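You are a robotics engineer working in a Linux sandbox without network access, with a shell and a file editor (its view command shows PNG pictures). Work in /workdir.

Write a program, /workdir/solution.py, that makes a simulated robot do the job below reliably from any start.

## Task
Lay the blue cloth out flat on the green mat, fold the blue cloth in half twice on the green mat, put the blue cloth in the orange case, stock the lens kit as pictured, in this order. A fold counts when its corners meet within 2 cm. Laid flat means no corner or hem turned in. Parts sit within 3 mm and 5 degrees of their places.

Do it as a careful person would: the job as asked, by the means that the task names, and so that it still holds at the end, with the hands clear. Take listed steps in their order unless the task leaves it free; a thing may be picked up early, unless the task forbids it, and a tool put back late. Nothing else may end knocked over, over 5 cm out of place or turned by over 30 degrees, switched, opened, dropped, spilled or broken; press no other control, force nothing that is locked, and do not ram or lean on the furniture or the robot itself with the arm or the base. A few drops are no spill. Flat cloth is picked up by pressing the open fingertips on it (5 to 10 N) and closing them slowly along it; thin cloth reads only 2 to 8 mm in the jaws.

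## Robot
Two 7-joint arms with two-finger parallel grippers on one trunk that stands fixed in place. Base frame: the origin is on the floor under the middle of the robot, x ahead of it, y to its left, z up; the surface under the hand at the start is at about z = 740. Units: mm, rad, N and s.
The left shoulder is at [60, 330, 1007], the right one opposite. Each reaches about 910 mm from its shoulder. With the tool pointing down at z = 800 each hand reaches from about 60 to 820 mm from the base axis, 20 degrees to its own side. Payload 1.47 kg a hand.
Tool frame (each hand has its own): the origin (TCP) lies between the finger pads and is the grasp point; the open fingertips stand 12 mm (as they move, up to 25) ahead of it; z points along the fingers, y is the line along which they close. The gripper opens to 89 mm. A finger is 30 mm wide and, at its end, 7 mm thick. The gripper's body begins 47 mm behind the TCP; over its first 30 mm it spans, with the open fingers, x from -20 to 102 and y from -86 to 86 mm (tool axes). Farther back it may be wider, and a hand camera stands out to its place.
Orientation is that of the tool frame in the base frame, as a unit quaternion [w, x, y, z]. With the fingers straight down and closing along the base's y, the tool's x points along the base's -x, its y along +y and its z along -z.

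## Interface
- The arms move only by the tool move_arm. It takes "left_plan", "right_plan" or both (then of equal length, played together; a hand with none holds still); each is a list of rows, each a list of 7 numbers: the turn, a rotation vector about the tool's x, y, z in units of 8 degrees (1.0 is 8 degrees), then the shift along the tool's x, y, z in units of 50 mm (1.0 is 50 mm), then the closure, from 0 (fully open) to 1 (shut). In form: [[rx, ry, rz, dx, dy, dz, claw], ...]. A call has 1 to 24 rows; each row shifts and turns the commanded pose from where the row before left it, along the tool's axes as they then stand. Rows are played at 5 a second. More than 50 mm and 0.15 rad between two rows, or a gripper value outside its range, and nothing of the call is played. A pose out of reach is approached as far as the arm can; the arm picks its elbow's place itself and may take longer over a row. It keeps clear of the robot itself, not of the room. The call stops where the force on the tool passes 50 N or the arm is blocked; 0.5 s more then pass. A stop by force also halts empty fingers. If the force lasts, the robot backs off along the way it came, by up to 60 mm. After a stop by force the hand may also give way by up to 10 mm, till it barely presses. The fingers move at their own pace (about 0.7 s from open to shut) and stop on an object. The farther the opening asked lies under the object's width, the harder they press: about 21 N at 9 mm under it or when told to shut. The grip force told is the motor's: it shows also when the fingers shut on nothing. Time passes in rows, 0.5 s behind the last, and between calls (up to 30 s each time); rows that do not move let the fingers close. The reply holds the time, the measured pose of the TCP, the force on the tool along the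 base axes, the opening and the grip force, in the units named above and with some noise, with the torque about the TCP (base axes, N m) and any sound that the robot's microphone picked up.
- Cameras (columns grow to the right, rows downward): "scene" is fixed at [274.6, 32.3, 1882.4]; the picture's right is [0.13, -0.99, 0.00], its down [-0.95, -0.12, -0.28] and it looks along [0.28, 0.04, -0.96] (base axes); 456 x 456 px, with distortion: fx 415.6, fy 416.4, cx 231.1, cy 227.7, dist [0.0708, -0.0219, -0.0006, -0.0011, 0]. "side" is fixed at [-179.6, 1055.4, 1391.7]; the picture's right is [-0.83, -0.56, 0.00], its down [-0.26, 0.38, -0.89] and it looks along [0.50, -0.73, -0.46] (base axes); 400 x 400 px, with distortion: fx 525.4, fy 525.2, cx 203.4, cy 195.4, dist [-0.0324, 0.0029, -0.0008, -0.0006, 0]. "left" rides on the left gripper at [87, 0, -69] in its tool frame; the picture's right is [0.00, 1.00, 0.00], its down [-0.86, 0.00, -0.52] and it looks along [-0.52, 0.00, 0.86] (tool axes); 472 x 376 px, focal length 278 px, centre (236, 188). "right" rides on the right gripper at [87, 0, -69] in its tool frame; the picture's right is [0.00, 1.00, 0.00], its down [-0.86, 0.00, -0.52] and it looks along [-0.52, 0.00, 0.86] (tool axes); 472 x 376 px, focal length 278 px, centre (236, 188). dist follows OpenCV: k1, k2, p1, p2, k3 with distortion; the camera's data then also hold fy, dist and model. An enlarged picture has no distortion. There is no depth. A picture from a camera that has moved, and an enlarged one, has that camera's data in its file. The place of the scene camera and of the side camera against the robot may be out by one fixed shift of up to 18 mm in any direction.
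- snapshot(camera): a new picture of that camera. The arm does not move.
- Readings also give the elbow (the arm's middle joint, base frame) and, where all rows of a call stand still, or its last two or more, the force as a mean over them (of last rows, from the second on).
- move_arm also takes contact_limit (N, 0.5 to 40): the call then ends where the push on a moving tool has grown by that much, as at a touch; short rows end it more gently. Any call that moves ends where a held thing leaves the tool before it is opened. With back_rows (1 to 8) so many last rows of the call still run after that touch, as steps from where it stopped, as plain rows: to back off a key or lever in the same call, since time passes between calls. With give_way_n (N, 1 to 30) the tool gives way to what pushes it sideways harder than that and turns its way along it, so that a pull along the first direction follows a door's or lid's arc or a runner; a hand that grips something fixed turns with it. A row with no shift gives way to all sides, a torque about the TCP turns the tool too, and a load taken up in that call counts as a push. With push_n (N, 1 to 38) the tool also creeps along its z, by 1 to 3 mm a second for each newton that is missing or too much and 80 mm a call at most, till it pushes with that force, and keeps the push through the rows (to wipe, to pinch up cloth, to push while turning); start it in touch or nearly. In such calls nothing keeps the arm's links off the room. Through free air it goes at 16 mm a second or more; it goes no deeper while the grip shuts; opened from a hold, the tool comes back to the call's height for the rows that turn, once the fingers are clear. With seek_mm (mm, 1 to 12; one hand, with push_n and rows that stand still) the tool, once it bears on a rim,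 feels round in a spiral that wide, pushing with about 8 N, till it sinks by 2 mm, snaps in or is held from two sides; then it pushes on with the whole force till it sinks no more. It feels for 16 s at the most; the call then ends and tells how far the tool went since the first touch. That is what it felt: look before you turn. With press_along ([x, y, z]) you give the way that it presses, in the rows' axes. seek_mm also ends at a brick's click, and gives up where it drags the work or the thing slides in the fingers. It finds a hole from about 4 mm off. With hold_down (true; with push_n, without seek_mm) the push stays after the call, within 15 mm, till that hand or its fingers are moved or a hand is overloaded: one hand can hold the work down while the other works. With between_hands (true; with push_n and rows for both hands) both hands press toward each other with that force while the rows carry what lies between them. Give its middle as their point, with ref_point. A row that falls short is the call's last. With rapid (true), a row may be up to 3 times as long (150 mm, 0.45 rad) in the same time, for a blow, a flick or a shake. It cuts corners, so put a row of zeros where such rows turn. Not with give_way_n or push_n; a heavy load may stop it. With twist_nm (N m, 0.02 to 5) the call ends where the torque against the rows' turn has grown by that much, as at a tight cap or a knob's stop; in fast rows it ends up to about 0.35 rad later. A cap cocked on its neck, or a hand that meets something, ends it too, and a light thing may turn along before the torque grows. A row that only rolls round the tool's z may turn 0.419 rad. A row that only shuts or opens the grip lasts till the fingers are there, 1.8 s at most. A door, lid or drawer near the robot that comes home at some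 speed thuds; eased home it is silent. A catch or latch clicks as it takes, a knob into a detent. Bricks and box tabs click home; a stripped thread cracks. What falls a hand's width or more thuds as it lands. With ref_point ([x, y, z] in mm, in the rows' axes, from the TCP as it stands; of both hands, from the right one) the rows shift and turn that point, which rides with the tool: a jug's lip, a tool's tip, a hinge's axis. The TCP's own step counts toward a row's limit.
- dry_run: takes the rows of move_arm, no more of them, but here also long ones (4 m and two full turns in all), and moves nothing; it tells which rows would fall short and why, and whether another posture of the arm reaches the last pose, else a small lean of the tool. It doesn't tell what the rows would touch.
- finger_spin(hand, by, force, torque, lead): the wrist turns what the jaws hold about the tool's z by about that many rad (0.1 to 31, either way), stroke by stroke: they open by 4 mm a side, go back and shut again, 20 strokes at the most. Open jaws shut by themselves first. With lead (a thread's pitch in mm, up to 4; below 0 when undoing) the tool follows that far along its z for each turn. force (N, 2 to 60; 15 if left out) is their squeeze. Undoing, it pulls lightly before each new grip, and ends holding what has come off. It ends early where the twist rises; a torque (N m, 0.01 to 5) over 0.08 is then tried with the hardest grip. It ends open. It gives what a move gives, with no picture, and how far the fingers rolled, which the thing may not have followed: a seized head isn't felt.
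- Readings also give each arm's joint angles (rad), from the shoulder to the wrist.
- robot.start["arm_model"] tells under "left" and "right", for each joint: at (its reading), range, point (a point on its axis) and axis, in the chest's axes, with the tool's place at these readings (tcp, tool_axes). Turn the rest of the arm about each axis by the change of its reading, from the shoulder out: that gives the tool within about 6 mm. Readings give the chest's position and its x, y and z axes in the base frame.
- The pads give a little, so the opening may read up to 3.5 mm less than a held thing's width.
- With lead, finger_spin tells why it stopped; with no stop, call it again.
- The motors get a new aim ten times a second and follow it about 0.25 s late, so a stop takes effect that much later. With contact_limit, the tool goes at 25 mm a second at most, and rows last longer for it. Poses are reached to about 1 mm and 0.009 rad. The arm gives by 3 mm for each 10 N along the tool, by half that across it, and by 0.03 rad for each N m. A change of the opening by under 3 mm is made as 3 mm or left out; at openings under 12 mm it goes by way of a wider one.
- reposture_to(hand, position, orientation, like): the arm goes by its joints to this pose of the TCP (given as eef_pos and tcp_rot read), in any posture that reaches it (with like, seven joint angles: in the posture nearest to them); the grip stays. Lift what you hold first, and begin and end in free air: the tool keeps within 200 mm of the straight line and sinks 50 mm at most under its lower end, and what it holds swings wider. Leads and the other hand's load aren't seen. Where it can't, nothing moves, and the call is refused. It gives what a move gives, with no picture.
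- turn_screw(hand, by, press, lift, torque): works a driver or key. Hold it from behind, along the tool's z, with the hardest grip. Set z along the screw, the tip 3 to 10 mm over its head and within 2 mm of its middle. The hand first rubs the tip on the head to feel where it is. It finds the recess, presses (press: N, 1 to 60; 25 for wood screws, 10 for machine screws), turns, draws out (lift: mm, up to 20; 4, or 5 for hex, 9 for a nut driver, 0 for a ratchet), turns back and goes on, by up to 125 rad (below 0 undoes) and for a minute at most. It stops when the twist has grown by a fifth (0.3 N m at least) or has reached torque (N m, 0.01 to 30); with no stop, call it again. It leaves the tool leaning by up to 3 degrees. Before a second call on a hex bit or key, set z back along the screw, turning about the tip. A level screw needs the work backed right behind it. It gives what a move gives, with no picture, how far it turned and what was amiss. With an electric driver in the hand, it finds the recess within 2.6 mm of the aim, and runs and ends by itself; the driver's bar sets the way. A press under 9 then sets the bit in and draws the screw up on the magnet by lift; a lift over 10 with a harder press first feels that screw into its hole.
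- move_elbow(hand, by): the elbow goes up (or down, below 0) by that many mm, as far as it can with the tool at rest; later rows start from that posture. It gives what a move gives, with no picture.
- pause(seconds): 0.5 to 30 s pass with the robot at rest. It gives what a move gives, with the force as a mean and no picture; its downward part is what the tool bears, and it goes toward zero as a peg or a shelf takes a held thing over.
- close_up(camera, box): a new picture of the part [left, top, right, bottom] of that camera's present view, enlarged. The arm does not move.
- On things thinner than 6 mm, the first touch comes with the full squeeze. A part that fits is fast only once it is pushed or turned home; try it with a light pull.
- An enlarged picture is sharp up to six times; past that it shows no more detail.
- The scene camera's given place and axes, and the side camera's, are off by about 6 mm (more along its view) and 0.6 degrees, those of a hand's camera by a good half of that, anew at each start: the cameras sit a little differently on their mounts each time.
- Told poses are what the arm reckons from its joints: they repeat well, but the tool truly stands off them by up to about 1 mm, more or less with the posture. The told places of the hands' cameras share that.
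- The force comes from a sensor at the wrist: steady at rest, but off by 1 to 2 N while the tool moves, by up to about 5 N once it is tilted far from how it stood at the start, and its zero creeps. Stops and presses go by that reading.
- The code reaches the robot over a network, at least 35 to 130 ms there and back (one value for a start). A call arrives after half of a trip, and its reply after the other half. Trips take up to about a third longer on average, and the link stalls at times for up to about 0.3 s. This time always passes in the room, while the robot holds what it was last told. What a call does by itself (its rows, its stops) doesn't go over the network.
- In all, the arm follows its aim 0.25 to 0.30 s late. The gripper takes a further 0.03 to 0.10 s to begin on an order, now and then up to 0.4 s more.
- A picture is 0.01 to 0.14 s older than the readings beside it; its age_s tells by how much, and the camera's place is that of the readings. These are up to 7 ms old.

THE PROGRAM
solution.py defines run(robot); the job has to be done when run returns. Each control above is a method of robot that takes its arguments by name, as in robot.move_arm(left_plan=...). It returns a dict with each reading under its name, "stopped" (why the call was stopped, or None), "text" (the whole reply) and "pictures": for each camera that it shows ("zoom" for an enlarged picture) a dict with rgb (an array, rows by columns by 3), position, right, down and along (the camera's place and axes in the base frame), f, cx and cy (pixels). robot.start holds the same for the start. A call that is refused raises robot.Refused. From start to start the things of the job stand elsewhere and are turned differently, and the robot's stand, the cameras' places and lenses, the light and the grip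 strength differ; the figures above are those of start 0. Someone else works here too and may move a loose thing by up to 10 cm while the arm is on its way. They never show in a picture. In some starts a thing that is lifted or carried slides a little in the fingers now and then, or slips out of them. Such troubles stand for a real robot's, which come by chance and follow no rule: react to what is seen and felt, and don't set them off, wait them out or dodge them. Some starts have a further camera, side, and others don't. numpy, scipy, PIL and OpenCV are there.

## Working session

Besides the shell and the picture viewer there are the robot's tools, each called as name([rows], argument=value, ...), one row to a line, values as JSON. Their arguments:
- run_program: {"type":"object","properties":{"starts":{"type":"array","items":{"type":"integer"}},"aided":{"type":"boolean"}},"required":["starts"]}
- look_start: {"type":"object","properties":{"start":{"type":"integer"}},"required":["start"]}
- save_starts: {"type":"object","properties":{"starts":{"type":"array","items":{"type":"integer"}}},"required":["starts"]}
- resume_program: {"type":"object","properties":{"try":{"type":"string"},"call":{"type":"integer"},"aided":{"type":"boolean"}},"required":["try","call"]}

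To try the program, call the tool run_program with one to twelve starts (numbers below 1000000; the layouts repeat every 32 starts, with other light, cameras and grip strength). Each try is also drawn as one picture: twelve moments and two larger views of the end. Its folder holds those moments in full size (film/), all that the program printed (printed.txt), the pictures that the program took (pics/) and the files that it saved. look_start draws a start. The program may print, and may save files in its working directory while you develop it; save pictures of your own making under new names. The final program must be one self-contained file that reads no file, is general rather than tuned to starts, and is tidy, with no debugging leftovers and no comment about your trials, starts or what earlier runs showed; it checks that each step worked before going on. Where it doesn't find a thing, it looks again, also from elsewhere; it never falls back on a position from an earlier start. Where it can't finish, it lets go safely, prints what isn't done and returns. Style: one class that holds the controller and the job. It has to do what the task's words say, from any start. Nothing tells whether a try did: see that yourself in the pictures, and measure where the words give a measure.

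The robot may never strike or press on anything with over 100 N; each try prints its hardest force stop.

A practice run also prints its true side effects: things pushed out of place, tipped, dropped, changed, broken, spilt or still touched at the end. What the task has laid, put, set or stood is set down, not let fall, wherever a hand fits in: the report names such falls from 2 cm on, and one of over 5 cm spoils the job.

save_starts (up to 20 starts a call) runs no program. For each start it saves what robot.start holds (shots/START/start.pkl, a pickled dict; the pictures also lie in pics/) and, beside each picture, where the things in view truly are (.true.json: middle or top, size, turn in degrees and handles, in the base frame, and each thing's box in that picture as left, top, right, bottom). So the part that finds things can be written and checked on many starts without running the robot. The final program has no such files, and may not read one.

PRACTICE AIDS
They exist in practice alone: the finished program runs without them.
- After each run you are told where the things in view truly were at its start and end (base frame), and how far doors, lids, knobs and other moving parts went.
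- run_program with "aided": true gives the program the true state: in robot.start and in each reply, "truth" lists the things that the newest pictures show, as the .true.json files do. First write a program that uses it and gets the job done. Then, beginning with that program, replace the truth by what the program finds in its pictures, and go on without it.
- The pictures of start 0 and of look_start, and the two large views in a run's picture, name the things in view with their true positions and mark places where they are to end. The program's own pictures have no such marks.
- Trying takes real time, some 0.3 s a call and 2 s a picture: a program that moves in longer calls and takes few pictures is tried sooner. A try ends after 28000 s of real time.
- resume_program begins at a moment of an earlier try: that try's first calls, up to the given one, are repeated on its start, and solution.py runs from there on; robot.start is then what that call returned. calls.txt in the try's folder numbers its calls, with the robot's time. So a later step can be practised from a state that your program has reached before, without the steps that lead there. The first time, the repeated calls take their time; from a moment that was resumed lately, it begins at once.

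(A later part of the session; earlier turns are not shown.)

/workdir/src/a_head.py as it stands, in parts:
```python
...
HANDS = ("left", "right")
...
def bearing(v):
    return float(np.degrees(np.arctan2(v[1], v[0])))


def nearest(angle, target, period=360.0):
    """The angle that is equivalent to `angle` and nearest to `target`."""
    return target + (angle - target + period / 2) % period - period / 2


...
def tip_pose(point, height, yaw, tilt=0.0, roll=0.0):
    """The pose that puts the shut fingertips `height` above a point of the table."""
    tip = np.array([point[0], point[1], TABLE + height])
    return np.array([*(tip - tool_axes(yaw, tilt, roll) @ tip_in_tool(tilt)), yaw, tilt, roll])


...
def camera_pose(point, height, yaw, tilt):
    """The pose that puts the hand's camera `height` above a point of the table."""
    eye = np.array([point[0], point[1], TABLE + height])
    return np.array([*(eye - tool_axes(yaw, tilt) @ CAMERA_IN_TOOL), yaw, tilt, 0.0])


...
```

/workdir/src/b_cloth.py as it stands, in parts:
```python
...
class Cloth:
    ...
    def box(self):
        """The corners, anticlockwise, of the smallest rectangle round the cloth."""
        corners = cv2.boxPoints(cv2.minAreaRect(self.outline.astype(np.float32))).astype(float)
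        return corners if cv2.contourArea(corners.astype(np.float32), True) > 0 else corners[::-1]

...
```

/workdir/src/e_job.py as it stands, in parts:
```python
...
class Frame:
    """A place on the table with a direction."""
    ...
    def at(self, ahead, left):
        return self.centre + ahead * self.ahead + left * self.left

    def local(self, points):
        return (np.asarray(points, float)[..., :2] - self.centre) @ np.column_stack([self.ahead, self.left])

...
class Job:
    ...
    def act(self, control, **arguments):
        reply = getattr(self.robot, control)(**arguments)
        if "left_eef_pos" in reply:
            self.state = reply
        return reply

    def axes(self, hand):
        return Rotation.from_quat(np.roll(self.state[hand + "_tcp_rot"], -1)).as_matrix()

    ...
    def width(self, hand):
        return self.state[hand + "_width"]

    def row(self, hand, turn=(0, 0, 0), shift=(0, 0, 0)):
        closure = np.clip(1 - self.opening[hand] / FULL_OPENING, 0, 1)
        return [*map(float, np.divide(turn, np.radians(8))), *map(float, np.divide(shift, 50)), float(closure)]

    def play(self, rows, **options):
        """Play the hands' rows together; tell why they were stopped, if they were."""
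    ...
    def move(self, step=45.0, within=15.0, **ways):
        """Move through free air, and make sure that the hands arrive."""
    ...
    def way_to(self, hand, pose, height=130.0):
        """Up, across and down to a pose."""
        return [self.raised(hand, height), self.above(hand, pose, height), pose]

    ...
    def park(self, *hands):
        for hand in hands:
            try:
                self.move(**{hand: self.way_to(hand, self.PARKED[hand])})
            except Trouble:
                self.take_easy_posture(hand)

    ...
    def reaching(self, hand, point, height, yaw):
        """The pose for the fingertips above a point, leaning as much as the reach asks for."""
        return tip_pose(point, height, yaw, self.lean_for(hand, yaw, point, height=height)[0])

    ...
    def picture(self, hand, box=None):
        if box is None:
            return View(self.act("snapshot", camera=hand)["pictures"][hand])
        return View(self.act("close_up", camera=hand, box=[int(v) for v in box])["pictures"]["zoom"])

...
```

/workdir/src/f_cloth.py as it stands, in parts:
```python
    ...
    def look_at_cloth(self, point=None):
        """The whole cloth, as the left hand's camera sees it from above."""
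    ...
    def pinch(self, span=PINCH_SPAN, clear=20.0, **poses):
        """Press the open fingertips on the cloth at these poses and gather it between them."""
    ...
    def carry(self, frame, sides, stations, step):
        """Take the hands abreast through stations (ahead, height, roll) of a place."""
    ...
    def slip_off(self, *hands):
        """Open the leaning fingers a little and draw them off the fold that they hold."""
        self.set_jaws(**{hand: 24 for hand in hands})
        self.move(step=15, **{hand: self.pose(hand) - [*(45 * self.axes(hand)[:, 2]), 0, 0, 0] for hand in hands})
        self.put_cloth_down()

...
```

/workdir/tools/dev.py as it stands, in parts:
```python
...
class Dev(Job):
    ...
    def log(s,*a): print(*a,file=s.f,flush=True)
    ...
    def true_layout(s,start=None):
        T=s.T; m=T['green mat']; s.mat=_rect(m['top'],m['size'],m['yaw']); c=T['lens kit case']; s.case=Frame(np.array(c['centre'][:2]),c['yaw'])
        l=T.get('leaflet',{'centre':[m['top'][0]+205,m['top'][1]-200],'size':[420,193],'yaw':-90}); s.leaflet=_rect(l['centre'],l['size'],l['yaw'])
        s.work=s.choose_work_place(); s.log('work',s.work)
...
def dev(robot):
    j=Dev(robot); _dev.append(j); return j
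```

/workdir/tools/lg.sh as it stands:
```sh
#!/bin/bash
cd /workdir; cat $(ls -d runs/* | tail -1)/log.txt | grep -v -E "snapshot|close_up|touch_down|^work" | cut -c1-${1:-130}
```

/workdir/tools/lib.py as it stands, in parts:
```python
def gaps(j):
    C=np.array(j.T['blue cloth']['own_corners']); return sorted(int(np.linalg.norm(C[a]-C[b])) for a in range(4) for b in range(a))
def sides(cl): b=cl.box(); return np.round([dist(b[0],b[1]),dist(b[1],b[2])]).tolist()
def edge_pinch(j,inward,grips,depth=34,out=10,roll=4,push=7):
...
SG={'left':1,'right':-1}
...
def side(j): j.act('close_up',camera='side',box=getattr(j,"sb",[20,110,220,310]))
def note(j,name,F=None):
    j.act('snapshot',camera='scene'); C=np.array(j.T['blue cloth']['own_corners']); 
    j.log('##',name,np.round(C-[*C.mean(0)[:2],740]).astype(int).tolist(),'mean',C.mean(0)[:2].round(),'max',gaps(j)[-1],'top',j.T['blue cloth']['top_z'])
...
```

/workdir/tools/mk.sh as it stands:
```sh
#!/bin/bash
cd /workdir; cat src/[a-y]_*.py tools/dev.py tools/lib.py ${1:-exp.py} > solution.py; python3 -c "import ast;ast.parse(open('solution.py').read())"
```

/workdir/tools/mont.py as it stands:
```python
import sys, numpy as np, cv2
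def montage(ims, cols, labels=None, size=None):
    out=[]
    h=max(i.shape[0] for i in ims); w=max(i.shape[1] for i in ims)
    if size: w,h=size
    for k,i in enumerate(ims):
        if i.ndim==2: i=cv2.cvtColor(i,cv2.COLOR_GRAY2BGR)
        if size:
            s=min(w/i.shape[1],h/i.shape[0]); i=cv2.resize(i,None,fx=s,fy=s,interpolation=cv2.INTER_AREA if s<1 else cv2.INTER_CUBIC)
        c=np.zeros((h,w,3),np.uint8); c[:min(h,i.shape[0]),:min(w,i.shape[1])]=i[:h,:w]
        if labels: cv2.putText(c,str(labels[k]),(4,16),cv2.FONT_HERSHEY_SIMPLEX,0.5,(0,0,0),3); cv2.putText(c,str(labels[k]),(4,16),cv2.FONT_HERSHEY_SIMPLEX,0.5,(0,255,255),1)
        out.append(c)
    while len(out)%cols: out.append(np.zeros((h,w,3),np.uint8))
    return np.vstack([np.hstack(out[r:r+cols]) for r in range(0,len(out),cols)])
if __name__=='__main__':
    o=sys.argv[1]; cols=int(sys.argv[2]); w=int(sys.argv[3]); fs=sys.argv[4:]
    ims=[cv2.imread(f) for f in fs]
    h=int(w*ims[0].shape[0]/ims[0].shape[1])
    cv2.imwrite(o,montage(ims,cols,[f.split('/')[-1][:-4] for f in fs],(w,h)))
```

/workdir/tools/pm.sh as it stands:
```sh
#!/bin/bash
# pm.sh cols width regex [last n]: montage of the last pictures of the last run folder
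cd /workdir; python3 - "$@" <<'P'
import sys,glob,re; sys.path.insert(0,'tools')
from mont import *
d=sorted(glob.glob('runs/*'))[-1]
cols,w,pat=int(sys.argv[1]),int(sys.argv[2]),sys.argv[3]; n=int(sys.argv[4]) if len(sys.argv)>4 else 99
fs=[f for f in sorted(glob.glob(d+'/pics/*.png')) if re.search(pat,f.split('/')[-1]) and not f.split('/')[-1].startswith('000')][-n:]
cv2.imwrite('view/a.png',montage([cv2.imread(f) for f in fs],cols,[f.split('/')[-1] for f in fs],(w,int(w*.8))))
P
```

```bash
cd /workdir; tools/lg.sh; tools/pm.sh 4 380 'zoom|left|right' 4
```

```text
5 t228 pinch L[566, 82, 1, 89, -10, 0] F[-1, 0, 7] w6.0 R[565, -98, 0, -91, -10, 1] F[1, 0, 8] w1.9 
6 t230 move<pinch L[565, 84, 21, 89, -10, 0] F[0, 0, 0] w1.7 R[562, -99, 19, -91, -10, 0] F[0, 0, 0] w1.9 
7 t234 move L[565, 211, 150, 90, -10, 0] F[0, 0, 0] w1.7 R[564, 27, 149, -90, -10, 10] F[0, 0, 0] w1.9 
## hang [[10, 155, 38], [6, -135, 20], [-12, -151, 27], [-4, 132, 4]] mean [562. 122.] max 307 top 905.0
9 t238 move L[565, 134, 151, 6, -10, -38] F[1, -1, 0] w1.7 R[565, 107, 150, -6, -10, 38] F[0, 0, 0] w1.9 
## shut [[14, -7, 46], [-14, -4, 23], [0, -36, 26], [-2, 46, 2]] mean [620. 117.] max 85 top 902.0
12 t242 move L[564, -8, 24, 6, -10, -30] F[1, -1, 0] w1.7 R[565, -33, 19, -6, -10, 46] F[0, 0, 0] w1.9 
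## laid [[27, -14, 3], [-7, 6, 1], [6, -43, 1], [-27, 51, 1]] mean [618.  83.] max 99 top 788.0
15 t243 set_jaws R[566, -33, 20, -6, -9, 46] F[0, 0, 0] w19.9 
16 t245 move R[568, -54, 40, -6, -9, 46] F[0, 0, 0] w19.9 
17 t248 move<park R[381, -330, 296, 20, 0, 0] F[0, 0, 0] w19.9 
## lower off [[27, -14, 3], [-7, 6, 1], [6, -43, 1], [-27, 51, 1]] mean [618.  83.] max 99 top 787.0
20 t250 move L[566, -33, 24, 0, -10, 20] F[0, 1, 0] w1.7 
## upper on [[25, -14, 3], [-8, 10, 1], [3, -40, 1], [-20, 44, 1]] mean [623.  74.] max 87 top 779.0
22 t251 set_jaws<slip_off L[565, -33, 23, 0, -10, 20] F[0, 1, 0] w23.5 
23 t252 move<slip_off L[570, -43, 51, 0, -10, 20] F[0, 0, 0] w23.5 
```

View /workdir/view/a.png

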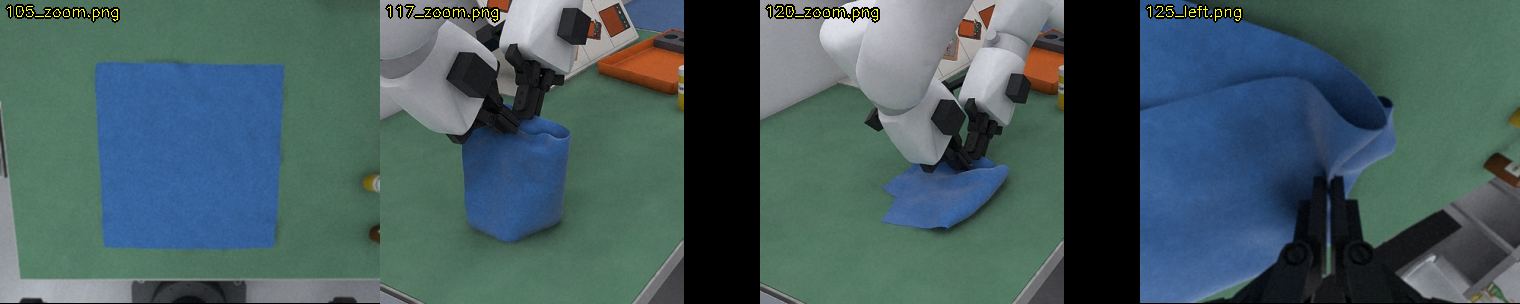

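```bash
cd /workdir; python3 -c "
import pickle
s=pickle.load(open('shots/14/start.pkl','rb'))
m=s['arm_model']
for h in m:
  if h in('left','right'): print(h,[j['range'] for j in m[h]['joints']] if 'joints' in m[h] else m[h])
"; cat > exp.py <<'E'
def run(robot):
    j=dev(robot); j.act('snapshot',camera='scene'); j.true_layout(); out=[]
    try:
        cloth=j.look_at_cloth()
        b=cloth.box(); F=Frame(b.mean(0),nearest(bearing(b[1]-b[0]),-45,90)); loc=F.local(cloth.outline)
        F=Frame(F.at(loc[:,0].min(),0),F.angle); j.log(F,loc.min(0),loc.max(0))
        yaw=F.angle+90; j.park('left')
        edge_pinch(j,F.ahead,{'right':(F.at(0,-75+14),yaw,30)})
        j.move(step=10,right=tip_pose(F.at(30,-61),25,yaw,30))
        for H,back in ((40,28),(70,34),(100,50)):
            j.move(step=10,right=tip_pose(F.at(back,-61),H,yaw,30)); note(j,'lift%d'%H)
            j.sb=[20,200,180,360]; side(j)
            if H==40: j.move(left=j.way_to('left',camera_pose(F.at(-130,150),170,F.angle-45,85)))
            j.picture('left')
    except Exception as e: out.append(repr(e))
    print(out,'%.0f'%(_time.time()-j.t0))
E
tools/mk.sh
```

```text
left {'at': [0.46147, 0.1494, 0.24696, 1.6085, -0.03665, 1.38771, -2.42932], 'range': [[-3.05433, 3.05433], [-2.02458, 2.05949], [-3.05433, 3.05433], [-0.05236, 3.15905], [-3.05433, 3.05433], [-1.65806, 3.10669], [-3.05433, 3.05433]], 'point': [[60.0, 330.0, 0.0], [60.0, 330.0, 0.0], [99.0, 310.6, 289.7], [138.4, 276.7, 282.2], [405.8, 49.5, 296.1], [405.8, 49.5, 296.1], [463.3, -0.3, 199.2]], 'axis': [[0.0, 0.0, -1.0], [0.4453, 0.8954, 0.0], [-0.1332, 0.0663, -0.9889], [0.6482, 0.7606, -0.0364], [-0.7441, 0.6429, 0.1815], [0.6537, 0.7568, -0.0003], [-0.0002, 0.0006, 1.0]], 'slides': [False, False, False, False, False, False, False], 'tcp':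 [463.3, -0.4, 49.4], 'tool_axes': [[-1.0, 0.0001, -0.0002], [0.0001, 1.0, -0.0006], [0.0002, -0.0006, -1.0]]}
right {'at': [-1.34809, -0.42987, 0.82275, 2.18114, 0.32498, 1.2788, 2.47226], 'range': [[-3.05433, 3.05433], [-2.02458, 2.05949], [-3.05433, 3.05433], [-0.05236, 3.15905], [-3.05433, 3.05433], [-1.65806, 3.10669], [-3.05433, 3.05433]], 'point': [[60.0, -330.0, 0.0], [60.0, -330.0, 0.0], [33.0, -210.9, 266.4], [77.7, -234.1, 281.2], [366.8, -431.5, 252.7], [366.8, -431.5, 252.7], [426.3, -478.6, 155.6]], 'axis': [[0.0, 0.0, 1.0], [0.9753, 0.2208, 0.0], [-0.092, 0.4064, 0.9091], [0.5162, 0.8001, -0.3055], [0.7505, -0.5944, -0.2887], [0.6209, 0.7839, 0.0003], [-0.0005, 0.0007, -1.0]], 'slides': [False, False, False, False, False, False, False], 'tcp': [426.2, -478.5, 5.8], 'tool_axes': [[-1.0, 0.0005, 0.0005], [0.0005, 1.0, 0.0007], [-0.0005, 0.0007, -1.0]]}
```

resume_program(try="019_start14", call=100, aided=true)

```text
start 14: the program ran to its end; ended at 283 s after 22 calls; force stops 0; side effects: lk cloth is still touched; picture: runs/036_start14/film.png
truly, at the start (base frame, mm): blue cloth middle [627.0, -12.0, 762.0], its own corners [[585.0, 70.0, 742.0], [581.0, -25.0, 741.0], [645.0, -141.0, 741.0], [726.0, 49.0, 741.0]], 26% lying open; green mat top [675.0, -195.0, 740.0], turned 90.0 degrees; orange case top [654.0, -460.0, 744.0], turned 82.0 degrees; lens kit case middle [649.0, -498.0, 754.0], turned -98.0 degrees; lens fluid bottle middle [440.0, -330.0, 778.0], turned 69.0 degrees; swab tube middle [527.0, -308.0, 781.0], turned -157.0 degrees; tissue pot middle [486.0, -400.0, 763.0], turned -135.0 degrees; pen torch middle [471.0, -605.0, 772.0], turned -140.0 degrees; pocket microscope middle [428.0, -512.0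, 764.0], turned 123.0 degrees
truly, at the end (base frame, mm): blue cloth middle [552.0, -16.0, 766.0], its own corners [[456.0, 69.0, 764.0], [700.0, -51.0, 741.0], [700.0, -55.0, 741.0], [455.0, 56.0, 751.0]], 42% lying open; green mat top [675.0, -195.0, 740.0], turned 90.0 degrees; orange case top [654.0, -460.0, 744.0], turned 82.0 degrees; lens kit case middle [649.0, -498.0, 754.0], turned -98.0 degrees; lens fluid bottle middle [440.0, -330.0, 778.0], turned 69.0 degrees; swab tube middle [527.0, -308.0, 781.0], turned -157.0 degrees; tissue pot middle [486.0, -400.0, 763.0], turned -135.0 degrees; pen torch middle [471.0, -605.0, 772.0], turned -140.0 degrees; pocket microscope middle [428.0, -512.0, 764.0], turned 123.0 degrees
[] 53
```

```bash
cd /workdir; tools/lg.sh; tools/pm.sh 3 480 'zoom|left|right' 6
```

```text
2 t259 move<look_down<look_at_cloth L[502, -10, 458, 0, 19, 0] F[-1, 0, 0] w88.8 
Frame(centre=array([458.5,  93.5]), angle=-44.979088850182755) [-149.5  -74.2] [149.5  74.2]
4 t262 move<park L[398, 479, 295, 21, 0, 0] F[0, 0, 0] w88.8 
7 t269  R[424, 42, 2, 45, 30, -4] F[-4, -2, 5] w44.9 
8 t272  R[440, 28, 2, 45, 30, -4] F[-3, 2, 7] w3.6 
9 t274 move R[437, 28, 22, 45, 30, 0] F[0, 0, 0] w3.1 
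10 t274 move R[435, 30, 40, 45, 30, 0] F[0, 0, 0] w3.1 
## lift40 [[-113, 95, 1], [111, -95, 1], [110, -98, 1], [-108, 98, 1]] mean [599.  35.] max 294 top 794.0
13 t280 move L[473, 206, 63, -90, 85, 0] F[1, -2, 1] w88.8 
15 t281 move R[440, 27, 70, 45, 30, 0] F[0, 0, 0] w3.1 
## lift70 [[-120, 79, 2], [118, -80, 1], [118, -84, 1], [-116, 86, 1]] mean [586.  25.] max 288 top 823.0
19 t282 move R[450, 15, 100, 45, 30, 0] F[0, 0, 0] w3.1 
## lift100 [[-122, 62, 24], [122, -57, 1], [122, -61, 1], [-124, 56, 12]] mean [578.   6.] max 274 top 854.0
```

View /workdir/view/a.png

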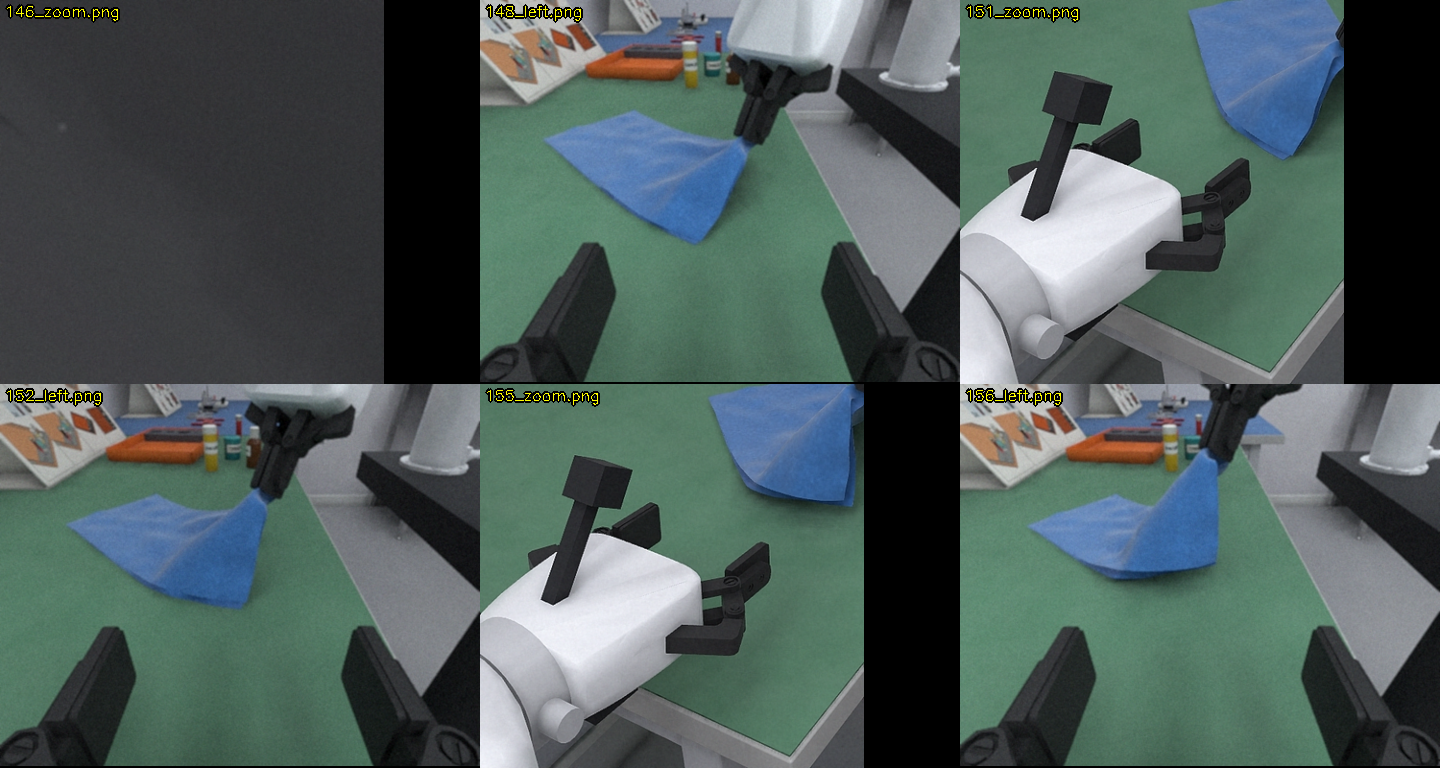

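```bash
cd /workdir; cat >> tools/lib.py <<'E'
def loc(j,name,F):
    j.act('snapshot',camera='scene'); C=np.array(j.T['blue cloth']['own_corners']); 
    j.log('##',name,np.round(np.c_[F.local(C),C[:,2]-740]).astype(int).tolist(),'max',gaps(j)[-1],'top',j.T['blue cloth']['top_z'])
E
cat > exp.py <<'E'
def run(robot):
    j=dev(robot); j.act('snapshot',camera='scene'); j.true_layout(); out=[]
    try:
        cloth=j.look_at_cloth()
        b=cloth.box(); F=Frame(b.mean(0),nearest(bearing(b[1]-b[0]),45,90)); j.log(F)
        yaw=F.angle; j.park('left'); loc(j,'start',F)
        edge_pinch(j,F.left,{'right':(F.at(-75+14,-150),yaw,15)})
        j.move(step=10,right=tip_pose(F.at(-61,-116),25,yaw,15))
        j.move(left=j.way_to('left',camera_pose(F.at(120,200),260,F.angle-110,60)))
        j.sb=[60,130,220,290]
        for u,H,t in ((-80,80,30),(-30,112,35),(10,116,35),(10,160,35),(10,200,35),(10,200,50)):
            j.move(step=10,right=tip_pose(F.at(-61,u),H,yaw,t)); loc(j,'lift',F)
            j.picture('left')
    except Exception as e: out.append(repr(e))
    print(out,'%.0f'%(_time.time()-j.t0))
E
tools/mk.sh
```

```text
(no output)
```

resume_program(try="019_start14", call=100, aided=true)

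```text
start 14: the program ran to its end; ended at 289 s after 29 calls; force stops 0; side effects: lk cloth is still touched; picture: runs/037_start14/film.png
truly, at the start (base frame, mm): blue cloth middle [627.0, -12.0, 762.0], its own corners [[585.0, 70.0, 742.0], [581.0, -25.0, 741.0], [645.0, -141.0, 741.0], [726.0, 49.0, 741.0]], 26% lying open; green mat top [675.0, -195.0, 740.0], turned 90.0 degrees; orange case top [654.0, -460.0, 744.0], turned 82.0 degrees; lens kit case middle [649.0, -498.0, 754.0], turned -98.0 degrees; lens fluid bottle middle [440.0, -330.0, 778.0], turned 69.0 degrees; swab tube middle [527.0, -308.0, 781.0], turned -157.0 degrees; tissue pot middle [486.0, -400.0, 763.0], turned -135.0 degrees; pen torch middle [471.0, -605.0, 772.0], turned -140.0 degrees; pocket microscope middle [428.0, -512.0, 764.0], turned 123.0 degrees
truly, at the end (base frame, mm): blue cloth middle [517.0, 10.0, 813.0], its own corners [[523.0, 128.0, 742.0], [513.0, -72.0, 879.0], [475.0, -74.0, 791.0], [518.0, 134.0, 741.0]], 25% lying open; green mat top [675.0, -195.0, 740.0], turned 90.0 degrees; orange case top [654.0, -460.0, 744.0], turned 82.0 degrees; lens kit case middle [649.0, -498.0, 754.0], turned -98.0 degrees; lens fluid bottle middle [440.0, -330.0, 778.0], turned 69.0 degrees; swab tube middle [527.0, -308.0, 781.0], turned -157.0 degrees; tissue pot middle [486.0, -400.0, 763.0], turned -135.0 degrees; pen torch middle [471.0, -605.0, 772.0], turned -140.0 degrees; pocket microscope middle [428.0, -512.0, 764.0], turned 123.0 degrees
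[] 81
```

```bash
cd /workdir; tools/lg.sh; tools/pm.sh 3 440 'zoom|left|right' 6
```

```text
2 t259 move<look_down<look_at_cloth L[502, -10, 458, 0, 19, 0] F[-1, 0, 0] w88.8 
Frame(centre=array([564.3, -12.2]), angle=45.0213653651372)
4 t262 move<park L[398, 479, 295, 21, 0, 0] F[0, 0, 0] w88.8 
## start [[71, 149, 2], [71, -143, 1], [68, -144, 1], [71, 147, 1]] max 292 top 747.0
8 t269  R[621, -155, 1, 45, 15, 4] F[-2, -2, 6] w44.9 
9 t272  R[608, -139, 2, 45, 15, 3] F[2, -2, 8] w5.3 
10 t273 move R[600, -135, 19, 45, 15, 1] F[0, 0, 0] w1.7 
11 t277 move L[521, 185, 127, -65, 60, 0] F[0, -2, 1] w88.8 
12 t279 move R[577, -111, 80, 45, 30, 0] F[0, 0, 0] w1.7 
## lift [[71, 149, 2], [1, -120, 6], [25, -135, 1], [71, 147, 1]] max 287 top 831.0
15 t281 move R[542, -77, 112, 45, 35, 0] F[0, 0, 0] w1.7 
## lift [[71, 149, 2], [-33, -69, 33], [-26, -99, 1], [71, 147, 1]] max 265 top 865.0
18 t283 move R[514, -48, 116, 45, 35, 0] F[0, 0, 0] w1.7 
## lift [[71, 149, 2], [-44, -34, 41], [-47, -62, 1], [71, 147, 1]] max 241 top 870.0
21 t285 move R[514, -48, 159, 45, 35, 0] F[0, 0, 0] w1.7 
## lift [[71, 149, 1], [-62, -12, 83], [-82, 5, 11], [71, 147, 1]] max 223 top 913.0
24 t287 move R[515, -48, 200, 45, 35, 0] F[0, 0, 0] w1.7 
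## lift [[71, 135, 3], [-76, -7, 132], [-117, 32, 58], [71, 136, 2]] max 242 top 953.0
27 t289 move R[514, -49, 200, 45, 50, 0] F[0, 0, 0] w1.7 
## lift [[70, 128, 2], [-79, -6, 139], [-108, 19, 51], [71, 136, 1]] max 248 top 960.0
```

View /workdir/view/a.png

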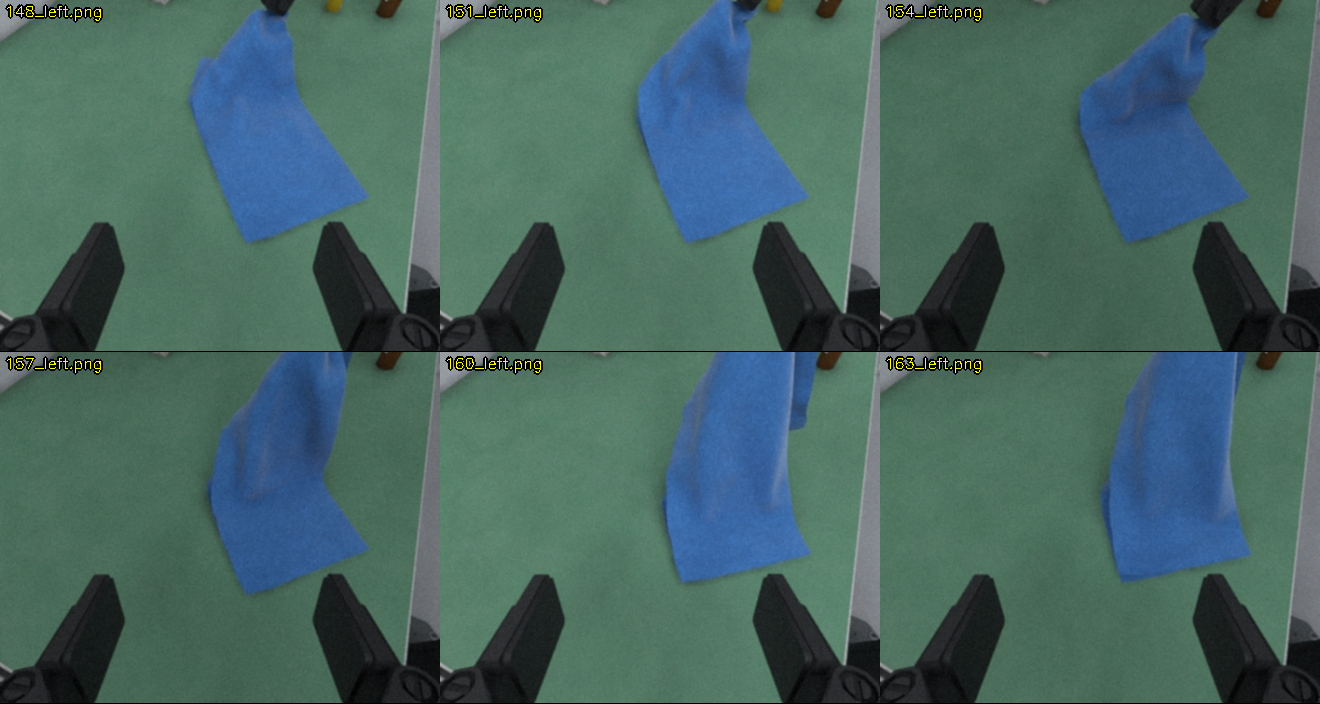

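```bash
cd /workdir; python3 - <<'E'
import glob,re,collections
rows=[]
for f in sorted(glob.glob('runs/*/log.txt')):
    L=[l for l in open(f)]
    for a,b in zip(L,L[1:]):
        if re.match(r'\d+ t\d+ pinch',a) and 'move<pinch' in b:
            wa=dict((m[0],(m[1],float(m[2]))) for m in re.findall(r'([LR])\[([^\]]*)\] F\[[^\]]*\] w([\d.]+)',a)); wb=dict((m[0],float(m[2])) for m in re.findall(r'([LR])\[([^\]]*)\] F\[[^\]]*\] w([\d.]+)',b))
            for h in wa: rows.append((f.split('/')[1],h,int(wa[h][0].split(',')[4]),wa[h][1],wb.get(h)))
print(len(rows))
c=collections.Counter((round(r[3]),round(r[4],1)) for r in rows)
for k in sorted(set(k[0] for k in c)): print(k,{q[1]:n for q,n in sorted(c.items()) if q[0]==k})
for lo,hi in((-20,-5),(-4,4),(5,19),(20,45)):
    rr=[r for r in rows if lo<=r[2]<=hi]; print(lo,hi,len(rr),sum(r[3]>4.5 and r[4]<2.3 for r in rr),sum(r[4]<.7 for r in rr))
E
tail -5 runs/037_start14/calls.txt | cut -c1-200; ls runs/037_start14
```

```text
189
0 {0.0: 2}
2 {1.6: 1, 1.7: 4, 1.9: 19, 2.0: 28, 2.1: 15, 2.3: 8, 2.4: 3, 2.5: 4}
3 {2.4: 2, 2.6: 1, 2.8: 1, 2.9: 1, 3.1: 1, 3.2: 1}
4 {1.5: 1, 2.0: 4, 2.3: 1, 3.2: 1, 3.6: 1, 4.1: 1, 4.4: 1}
5 {1.7: 1, 1.9: 1, 2.0: 3, 2.1: 1, 2.3: 1, 2.4: 2, 4.0: 1}
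6 {1.6: 1, 1.7: 1, 1.9: 3, 2.0: 4, 2.1: 2, 2.4: 3, 2.5: 1, 2.8: 2, 2.9: 1, 3.1: 2, 5.9: 1, 6.5: 1}
7 {0.0: 2, 1.7: 2, 1.9: 4, 2.0: 3, 2.1: 1, 2.3: 4, 2.4: 2, 2.5: 2, 2.9: 1, 6.0: 1}
8 {0.0: 1, 1.6: 1, 1.7: 1, 1.9: 4, 2.0: 1, 2.1: 2, 2.4: 2, 2.8: 1, 2.9: 2, 4.8: 1, 7.3: 1, 7.6: 1, 7.9: 1}
9 {1.2: 1, 3.1: 1}
10 {2.9: 1, 6.5: 1, 8.8: 1, 10.0: 2}
11 {5.9: 1, 10.5: 1, 10.7: 1, 10.8: 2, 11.2: 1}
12 {11.6: 1}
13 {12.0: 1}
-20 -5 12 4 1
-4 4 137 29 2
5 19 18 3 0
20 45 22 4 2
125 287.1 s snapshot
126 287.2 s snapshot
127 289.2 s move_arm
128 289.2 s snapshot
129 289.3 s snapshot
calls.txt
film
film.png
log.txt
pics
printed.txt
solution.py
v01_3_look_at_clot.jpg
```

```bash
cd /workdir; cat > exp.py <<'E'
def run(robot):
    j=dev(robot); j.act('snapshot',camera='scene'); j.true_layout(); out=[]
    def z(): j.picture('right',[166,150,306,262]); C=np.array(j.T['blue cloth']['own_corners'])
    try:
        cloth=j.look_at_cloth()
        b=cloth.box(); F=Frame(b.mean(0),nearest(bearing(b[1]-b[0]),45,90)); j.log(F)
        yaw=F.angle; j.park('left'); loc(j,'start',F)
        edge_pinch(j,F.left,{'right':(F.at(-75+14,-150),yaw,15)})
        z(); loc(j,'pinched',F); j.act('pause',seconds=1); j.log(j.width('right'))
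        for k in (1.5,1.5,2,15):
            j.play({'right':[j.row('right',shift=j.axes('right').T@[0,0,k])]+[j.row('right')]*2}); z()
        j.move(step=10,right=tip_pose(F.at(-61,-80),80,yaw,30)); loc(j,'lift',F); j.picture('right')
    except Exception as e: out.append(repr(e))
    print(out,'%.0f'%(_time.time()-j.t0))
E
tools/mk.sh
```

```text
(no output)
```

resume_program(try="019_start14", call=100, aided=true)

```text
start 14: the program ran to its end; ended at 281 s after 23 calls; force stops 0; side effects: lk cloth is still touched; picture: runs/038_start14/film.png
truly, at the start (base frame, mm): blue cloth middle [627.0, -12.0, 762.0], its own corners [[585.0, 70.0, 742.0], [581.0, -25.0, 741.0], [645.0, -141.0, 741.0], [726.0, 49.0, 741.0]], 26% lying open; green mat top [675.0, -195.0, 740.0], turned 90.0 degrees; orange case top [654.0, -460.0, 744.0], turned 82.0 degrees; lens kit case middle [649.0, -498.0, 754.0], turned -98.0 degrees; lens fluid bottle middle [440.0, -330.0, 778.0], turned 69.0 degrees; swab tube middle [527.0, -308.0, 781.0], turned -157.0 degrees; tissue pot middle [486.0, -400.0, 763.0], turned -135.0 degrees; pen torch middle [471.0, -605.0, 772.0], turned -140.0 degrees; pocket microscope middle [428.0, -512.0, 764.0], turned 123.0 degrees
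truly, at the end (base frame, mm): blue cloth middle [558.0, -8.0, 750.0], its own corners [[510.0, 142.0, 742.0], [678.0, -90.0, 759.0], [703.0, -80.0, 747.0], [510.0, 142.0, 741.0]], 47% lying open; green mat top [675.0, -195.0, 740.0], turned 90.0 degrees; orange case top [654.0, -460.0, 744.0], turned 82.0 degrees; lens kit case middle [649.0, -498.0, 754.0], turned -98.0 degrees; lens fluid bottle middle [440.0, -330.0, 778.0], turned 69.0 degrees; swab tube middle [527.0, -308.0, 781.0], turned -157.0 degrees; tissue pot middle [486.0, -400.0, 763.0], turned -135.0 degrees; pen torch middle [471.0, -605.0, 772.0], turned -140.0 degrees; pocket microscope middle [428.0, -512.0, 764.0], turned 123.0 degrees; leaflet middle [896.0, -405.0, 873.0], turned -90.0 degrees
[] 55
```

```bash
cd /workdir; tools/lg.sh; tools/pm.sh 3 440 'zoom|left|right' 6
```

```text
2 t259 move<look_down<look_at_cloth L[502, -10, 458, 0, 19, 0] F[-1, 0, 0] w88.8 
Frame(centre=array([564.3, -12.2]), angle=45.06581788146539)
4 t262 move<park L[397, 480, 295, 20, 0, 0] F[0, 0, 0] w88.8 
## start [[71, 149, 2], [71, -143, 1], [68, -144, 1], [71, 147, 1]] max 292 top 747.0
8 t269  R[621, -155, 1, 45, 15, 4] F[-2, -2, 5] w44.9 
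9 t272  R[608, -139, 1, 45, 15, 4] F[0, -3, 7] w1.2 
## pinched [[71, 147, 2], [56, -143, 2], [63, -145, 1], [71, 147, 1]] max 292 top 757.0
12 t273  
1.2
13 t275  R[607, -138, 2, 45, 15, 3] F[1, -1, 5] w1.2 
15 t276  R[605, -137, 2, 45, 15, 4] F[0, -1, 3] w1.2 
17 t277  R[605, -136, 2, 45, 15, 4] F[1, 0, 2] w1.2 
19 t278  R[605, -136, 16, 45, 15, 4] F[0, 0, 0] w0.7 
21 t281 move R[577, -112, 80, 45, 30, 0] F[0, 0, 0] w0.7 
## lift [[71, 147, 2], [24, -136, 17], [49, -145, 7], [71, 147, 1]] max 293 top 826.0
```

View /workdir/view/a.png

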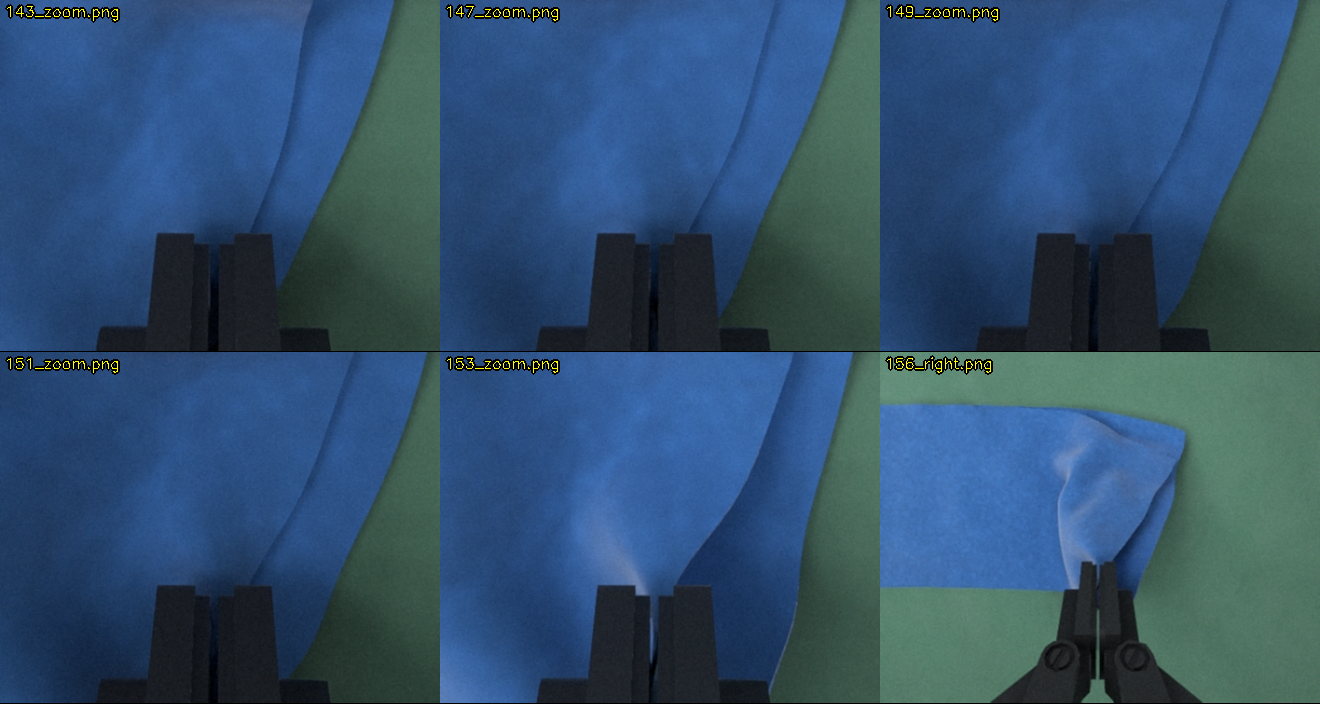

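```bash
cd /workdir; cat > exp.py <<'E'
def run(robot):
    j=dev(robot); j.act('snapshot',camera='scene'); j.true_layout(); out=[]
    try:
        xf=j.mat[:,0].min(); OV=20
        C=np.array(j.T['blue cloth']['own_corners']); F=Frame(C.mean(0)[:2],nearest(bearing(C[1]-C[0]),0,90))
        j.pinch(**{h:j.reaching(h,F.at(0,SG[h]*128),0,F.angle+90) for h in HANDS})
        sd={h:SG[h]*128 for h in HANDS}
        j.carry(F,sd,[(0,150,0)],20)
        G=Frame(np.array([xf-OV+150,100.]),-90)
        j.carry(Frame((F.centre+G.at(-80,0))/2,-45),sd,[(0,150,10)],25)
        j.carry(G,sd,[(-80,150,20)],25)
        j.carry(G,sd,[(-80,130,25),(-30,105,30),(60,18,35)],15)
        j.slip_off(*HANDS)
        cloth=j.look_at_cloth(G.centre); loc(j,'fold1',Frame(np.array([xf,100.]),0)); out.append(('F1',j.n,gaps(j),sides(cloth)))
        side(j)
    except Exception as e: out.append(repr(e))
    print(out,'%.0f'%(_time.time()-j.t0))
E
tools/mk.sh
```

```text
(no output)
```

resume_program(try="018_start14", call=77, aided=true)

```text
start 14: the program ran to its end; ended at 248 s after 18 calls; force stops 0; side effects: none; picture: runs/039_start14/film.png
truly, at the start (base frame, mm): blue cloth middle [627.0, -12.0, 762.0], its own corners [[585.0, 70.0, 742.0], [581.0, -25.0, 741.0], [645.0, -141.0, 741.0], [726.0, 49.0, 741.0]], 26% lying open; green mat top [675.0, -195.0, 740.0], turned 90.0 degrees; orange case top [654.0, -460.0, 744.0], turned 82.0 degrees; lens kit case middle [649.0, -498.0, 754.0], turned -98.0 degrees; lens fluid bottle middle [440.0, -330.0, 778.0], turned 69.0 degrees; swab tube middle [527.0, -308.0, 781.0], turned -157.0 degrees; tissue pot middle [486.0, -400.0, 763.0], turned -135.0 degrees; pen torch middle [471.0, -605.0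, 772.0], turned -140.0 degrees; pocket microscope middle [428.0, -512.0, 764.0], turned 123.0 degrees
truly, at the end (base frame, mm): blue cloth middle [503.0, 96.0, 741.0], its own corners [[650.0, 162.0, 741.0], [358.0, 168.0, 741.0], [359.0, 162.0, 742.0], [651.0, 164.0, 741.0]], 51% lying open; green mat top [675.0, -195.0, 740.0], turned 90.0 degrees; orange case top [654.0, -460.0, 744.0], turned 82.0 degrees; lens kit case middle [649.0, -498.0, 754.0], turned -98.0 degrees; lens fluid bottle middle [440.0, -330.0, 778.0], turned 69.0 degrees; swab tube middle [527.0, -308.0, 781.0], turned -157.0 degrees; tissue pot middle [486.0, -400.0, 763.0], turned -135.0 degrees; pen torch middle [471.0, -605.0, 772.0], turned -140.0 degrees; pocket microscope middle [428.0, -512.0, 764.0], turned 123.0 degrees
[('F1', 17, [2, 6, 291, 292, 292, 293], [301.0, 150.0])] 74
```

```bash
cd /workdir; tools/lg.sh; tools/pm.sh 2 440 'zoom|left|right' 2; tail -1 $(ls -d runs/* | tail -1)/calls.txt
```

```text
5 t226 pinch L[566, 119, 0, 89, 0, 0] F[-1, 0, 6] w1.9 R[563, -136, 0, 89, 0, 0] F[0, 0, 6] w1.9 
6 t228 move<pinch L[565, 120, 20, 89, 0, 0] F[0, 0, 0] w1.9 R[561, -136, 21, 89, 0, 0] F[0, 0, 0] w1.9 
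7 t230 move<carry L[563, 120, 150, 90, 0, 0] F[0, 0, 0] w1.9 R[561, -135, 150, 89, 0, 0] F[0, 0, -1] w1.9 
8 t232 move<carry L[619, 176, 150, 45, 0, 10] F[0, 0, 0] w1.9 R[438, -5, 149, 45, 0, 10] F[0, 0, 0] w1.9 
9 t234 move<carry L[622, 180, 150, 0, 0, 20] F[0, 1, 0] w1.9 R[367, 180, 149, 0, 0, 20] F[0, 0, 0] w1.9 
10 t237 move<carry L[622, 40, 18, 0, 8, 35] F[-6, 1, 0] w1.9 R[370, 39, 20, 0, 1, 35] F[5, 0, 0] w1.9 
11 t239 set_jaws<slip_off L[621, 39, 17, 0, 8, 35] F[-1, 1, 0] w24.0 R[371, 38, 20, 0, 1, 35] F[0, 0, 0] w24.0 
12 t241 move<slip_off L[617, 14, 55, 0, 8, 35] F[-2, 1, 0] w24.0 R[367, 13, 55, 0, 0, 35] F[0, 0, 0] w24.0 
13 t242 move<put_cloth_down<slip_off L[617, 15, 131, 0, 9, 34] F[-1, 1, 0] w88.8 R[368, 14, 131, 0, 0, 35] F[0, 0, 0] w88.8 
14 t245 move<park<put_cloth_down R[381, -330, 294, 20, 0, 0] F[0, 0, 0] w88.8 
15 t248 move<look_down<look_at_cloth L[431, 101, 458, 0, 19, 0] F[-1, 0, 0] w88.8 
## fold1 [[285, 62, 1], [-7, 68, 1], [-6, 62, 2], [286, 64, 1]] max 293 top 747.0
95 248.2 s close_up
```

View /workdir/view/a.png

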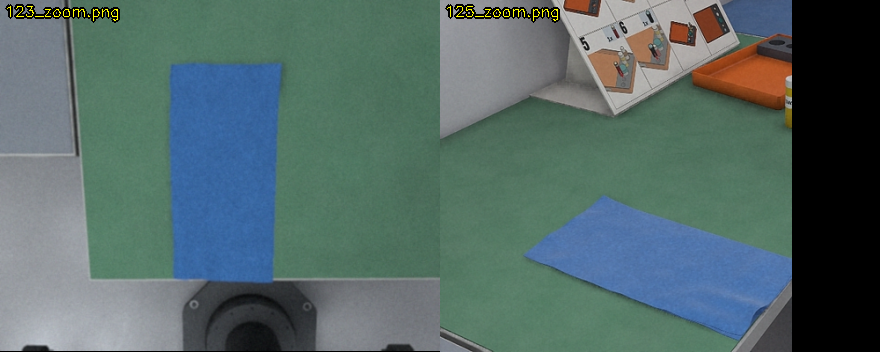

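```bash
cd /workdir; sed -i 's/OV=20/OV=42/' exp.py; python3 - <<'E'
s=open('/workdir/exp.py').read()
s=s.replace("        side(j)\n","        j.move(left=j.way_to('left',camera_pose([xf-70,330],60,-75,75))); j.picture('left'); j.picture('left',[136,60,336,220])\n")
open('/workdir/exp.py','w').write(s)
E
tools/mk.sh
```

```text
(no output)
```

resume_program(try="018_start14", call=77, aided=true)

```text
start 14: the program ran to its end; ended at 253 s after 18 calls; force stops 1, the hardest at 52 N; side effects: none; picture: runs/040_start14/film.png
truly, at the start (base frame, mm): blue cloth middle [627.0, -12.0, 762.0], its own corners [[585.0, 70.0, 742.0], [581.0, -25.0, 741.0], [645.0, -141.0, 741.0], [726.0, 49.0, 741.0]], 26% lying open; green mat top [675.0, -195.0, 740.0], turned 90.0 degrees; orange case top [654.0, -460.0, 744.0], turned 82.0 degrees; lens kit case middle [649.0, -498.0, 754.0], turned -98.0 degrees; lens fluid bottle middle [440.0, -330.0, 778.0], turned 69.0 degrees; swab tube middle [527.0, -308.0, 781.0], turned -157.0 degrees; tissue pot middle [486.0, -400.0, 763.0], turned -135.0 degrees; pen torch middle [471.0, -605.0, 772.0], turned -140.0 degrees; pocket microscope middle [428.0, -512.0, 764.0], turned 123.0 degrees
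truly, at the end (base frame, mm): blue cloth middle [475.0, 101.0, 740.0], its own corners [[620.0, 170.0, 741.0], [340.0, 170.0, 716.0], [333.0, 167.0, 728.0], [622.0, 170.0, 742.0]], 50% lying open; green mat top [675.0, -195.0, 740.0], turned 90.0 degrees; orange case top [654.0, -460.0, 744.0], turned 82.0 degrees; lens kit case middle [649.0, -498.0, 754.0], turned -98.0 degrees; lens fluid bottle middle [440.0, -330.0, 778.0], turned 69.0 degrees; swab tube middle [527.0, -308.0, 781.0], turned -157.0 degrees; tissue pot middle [486.0, -400.0, 763.0], turned -135.0 degrees; pen torch middle [471.0, -605.0, 772.0], turned -140.0 degrees; pocket microscope middle [428.0, -512.0, 764.0], turned 123.0 degrees
[('F1', 17, [2, 14, 281, 283, 287, 289], [149.0, 290.0]), "Trouble('stopped in row 19 (left hand): the force on the tool passed its limit at 52 N (the readings are from after the stop); the commanded pose is now the measured one')"] 80
```

```bash
cd /workdir; tools/lg.sh | tail -4; tools/pm.sh 3 440 'zoom|left|right' 3; tail -7 $(ls -d runs/* | tail -1)/calls.txt
```

```text
14 t246 move<park<put_cloth_down R[381, -329, 295, 20, 0, 0] F[0, 0, 0] w88.8 
15 t248 move<look_down<look_at_cloth L[410, 102, 458, 0, 19, 0] F[-1, 0, 0] w88.8 
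## fold1 [[255, 70, 1], [-25, 70, -24], [-32, 67, -12], [257, 70, 2]] max 289 top 746.0
18 t253 move L[317, 266, -4, -75, 77, 4] F[-1, 0, 4] w89.5 stopped in row 19 (left hand): the force on the tool passed its limit a
89 241.8 s move_arm
90 242.7 s move_arm
91 245.5 s move_arm
92 248.5 s move_arm
93 248.5 s close_up
94 248.7 s snapshot
95 253.3 s move_arm
```

View /workdir/view/a.png

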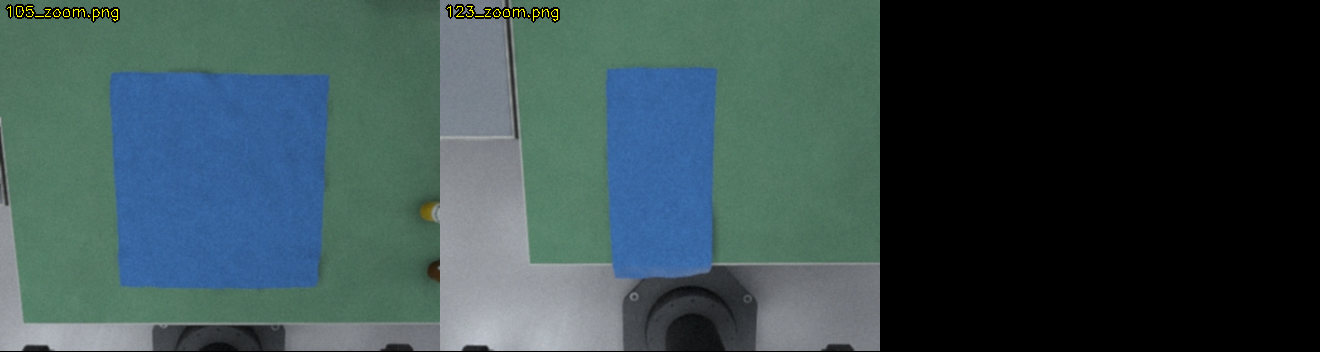

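```bash
cd /workdir; sed -i 's/OV=42/OV=30/; s/j.move(left=j.way_to(.left.,camera_pose.*$/pass/' exp.py; tools/mk.sh
```

```text
(no output)
```

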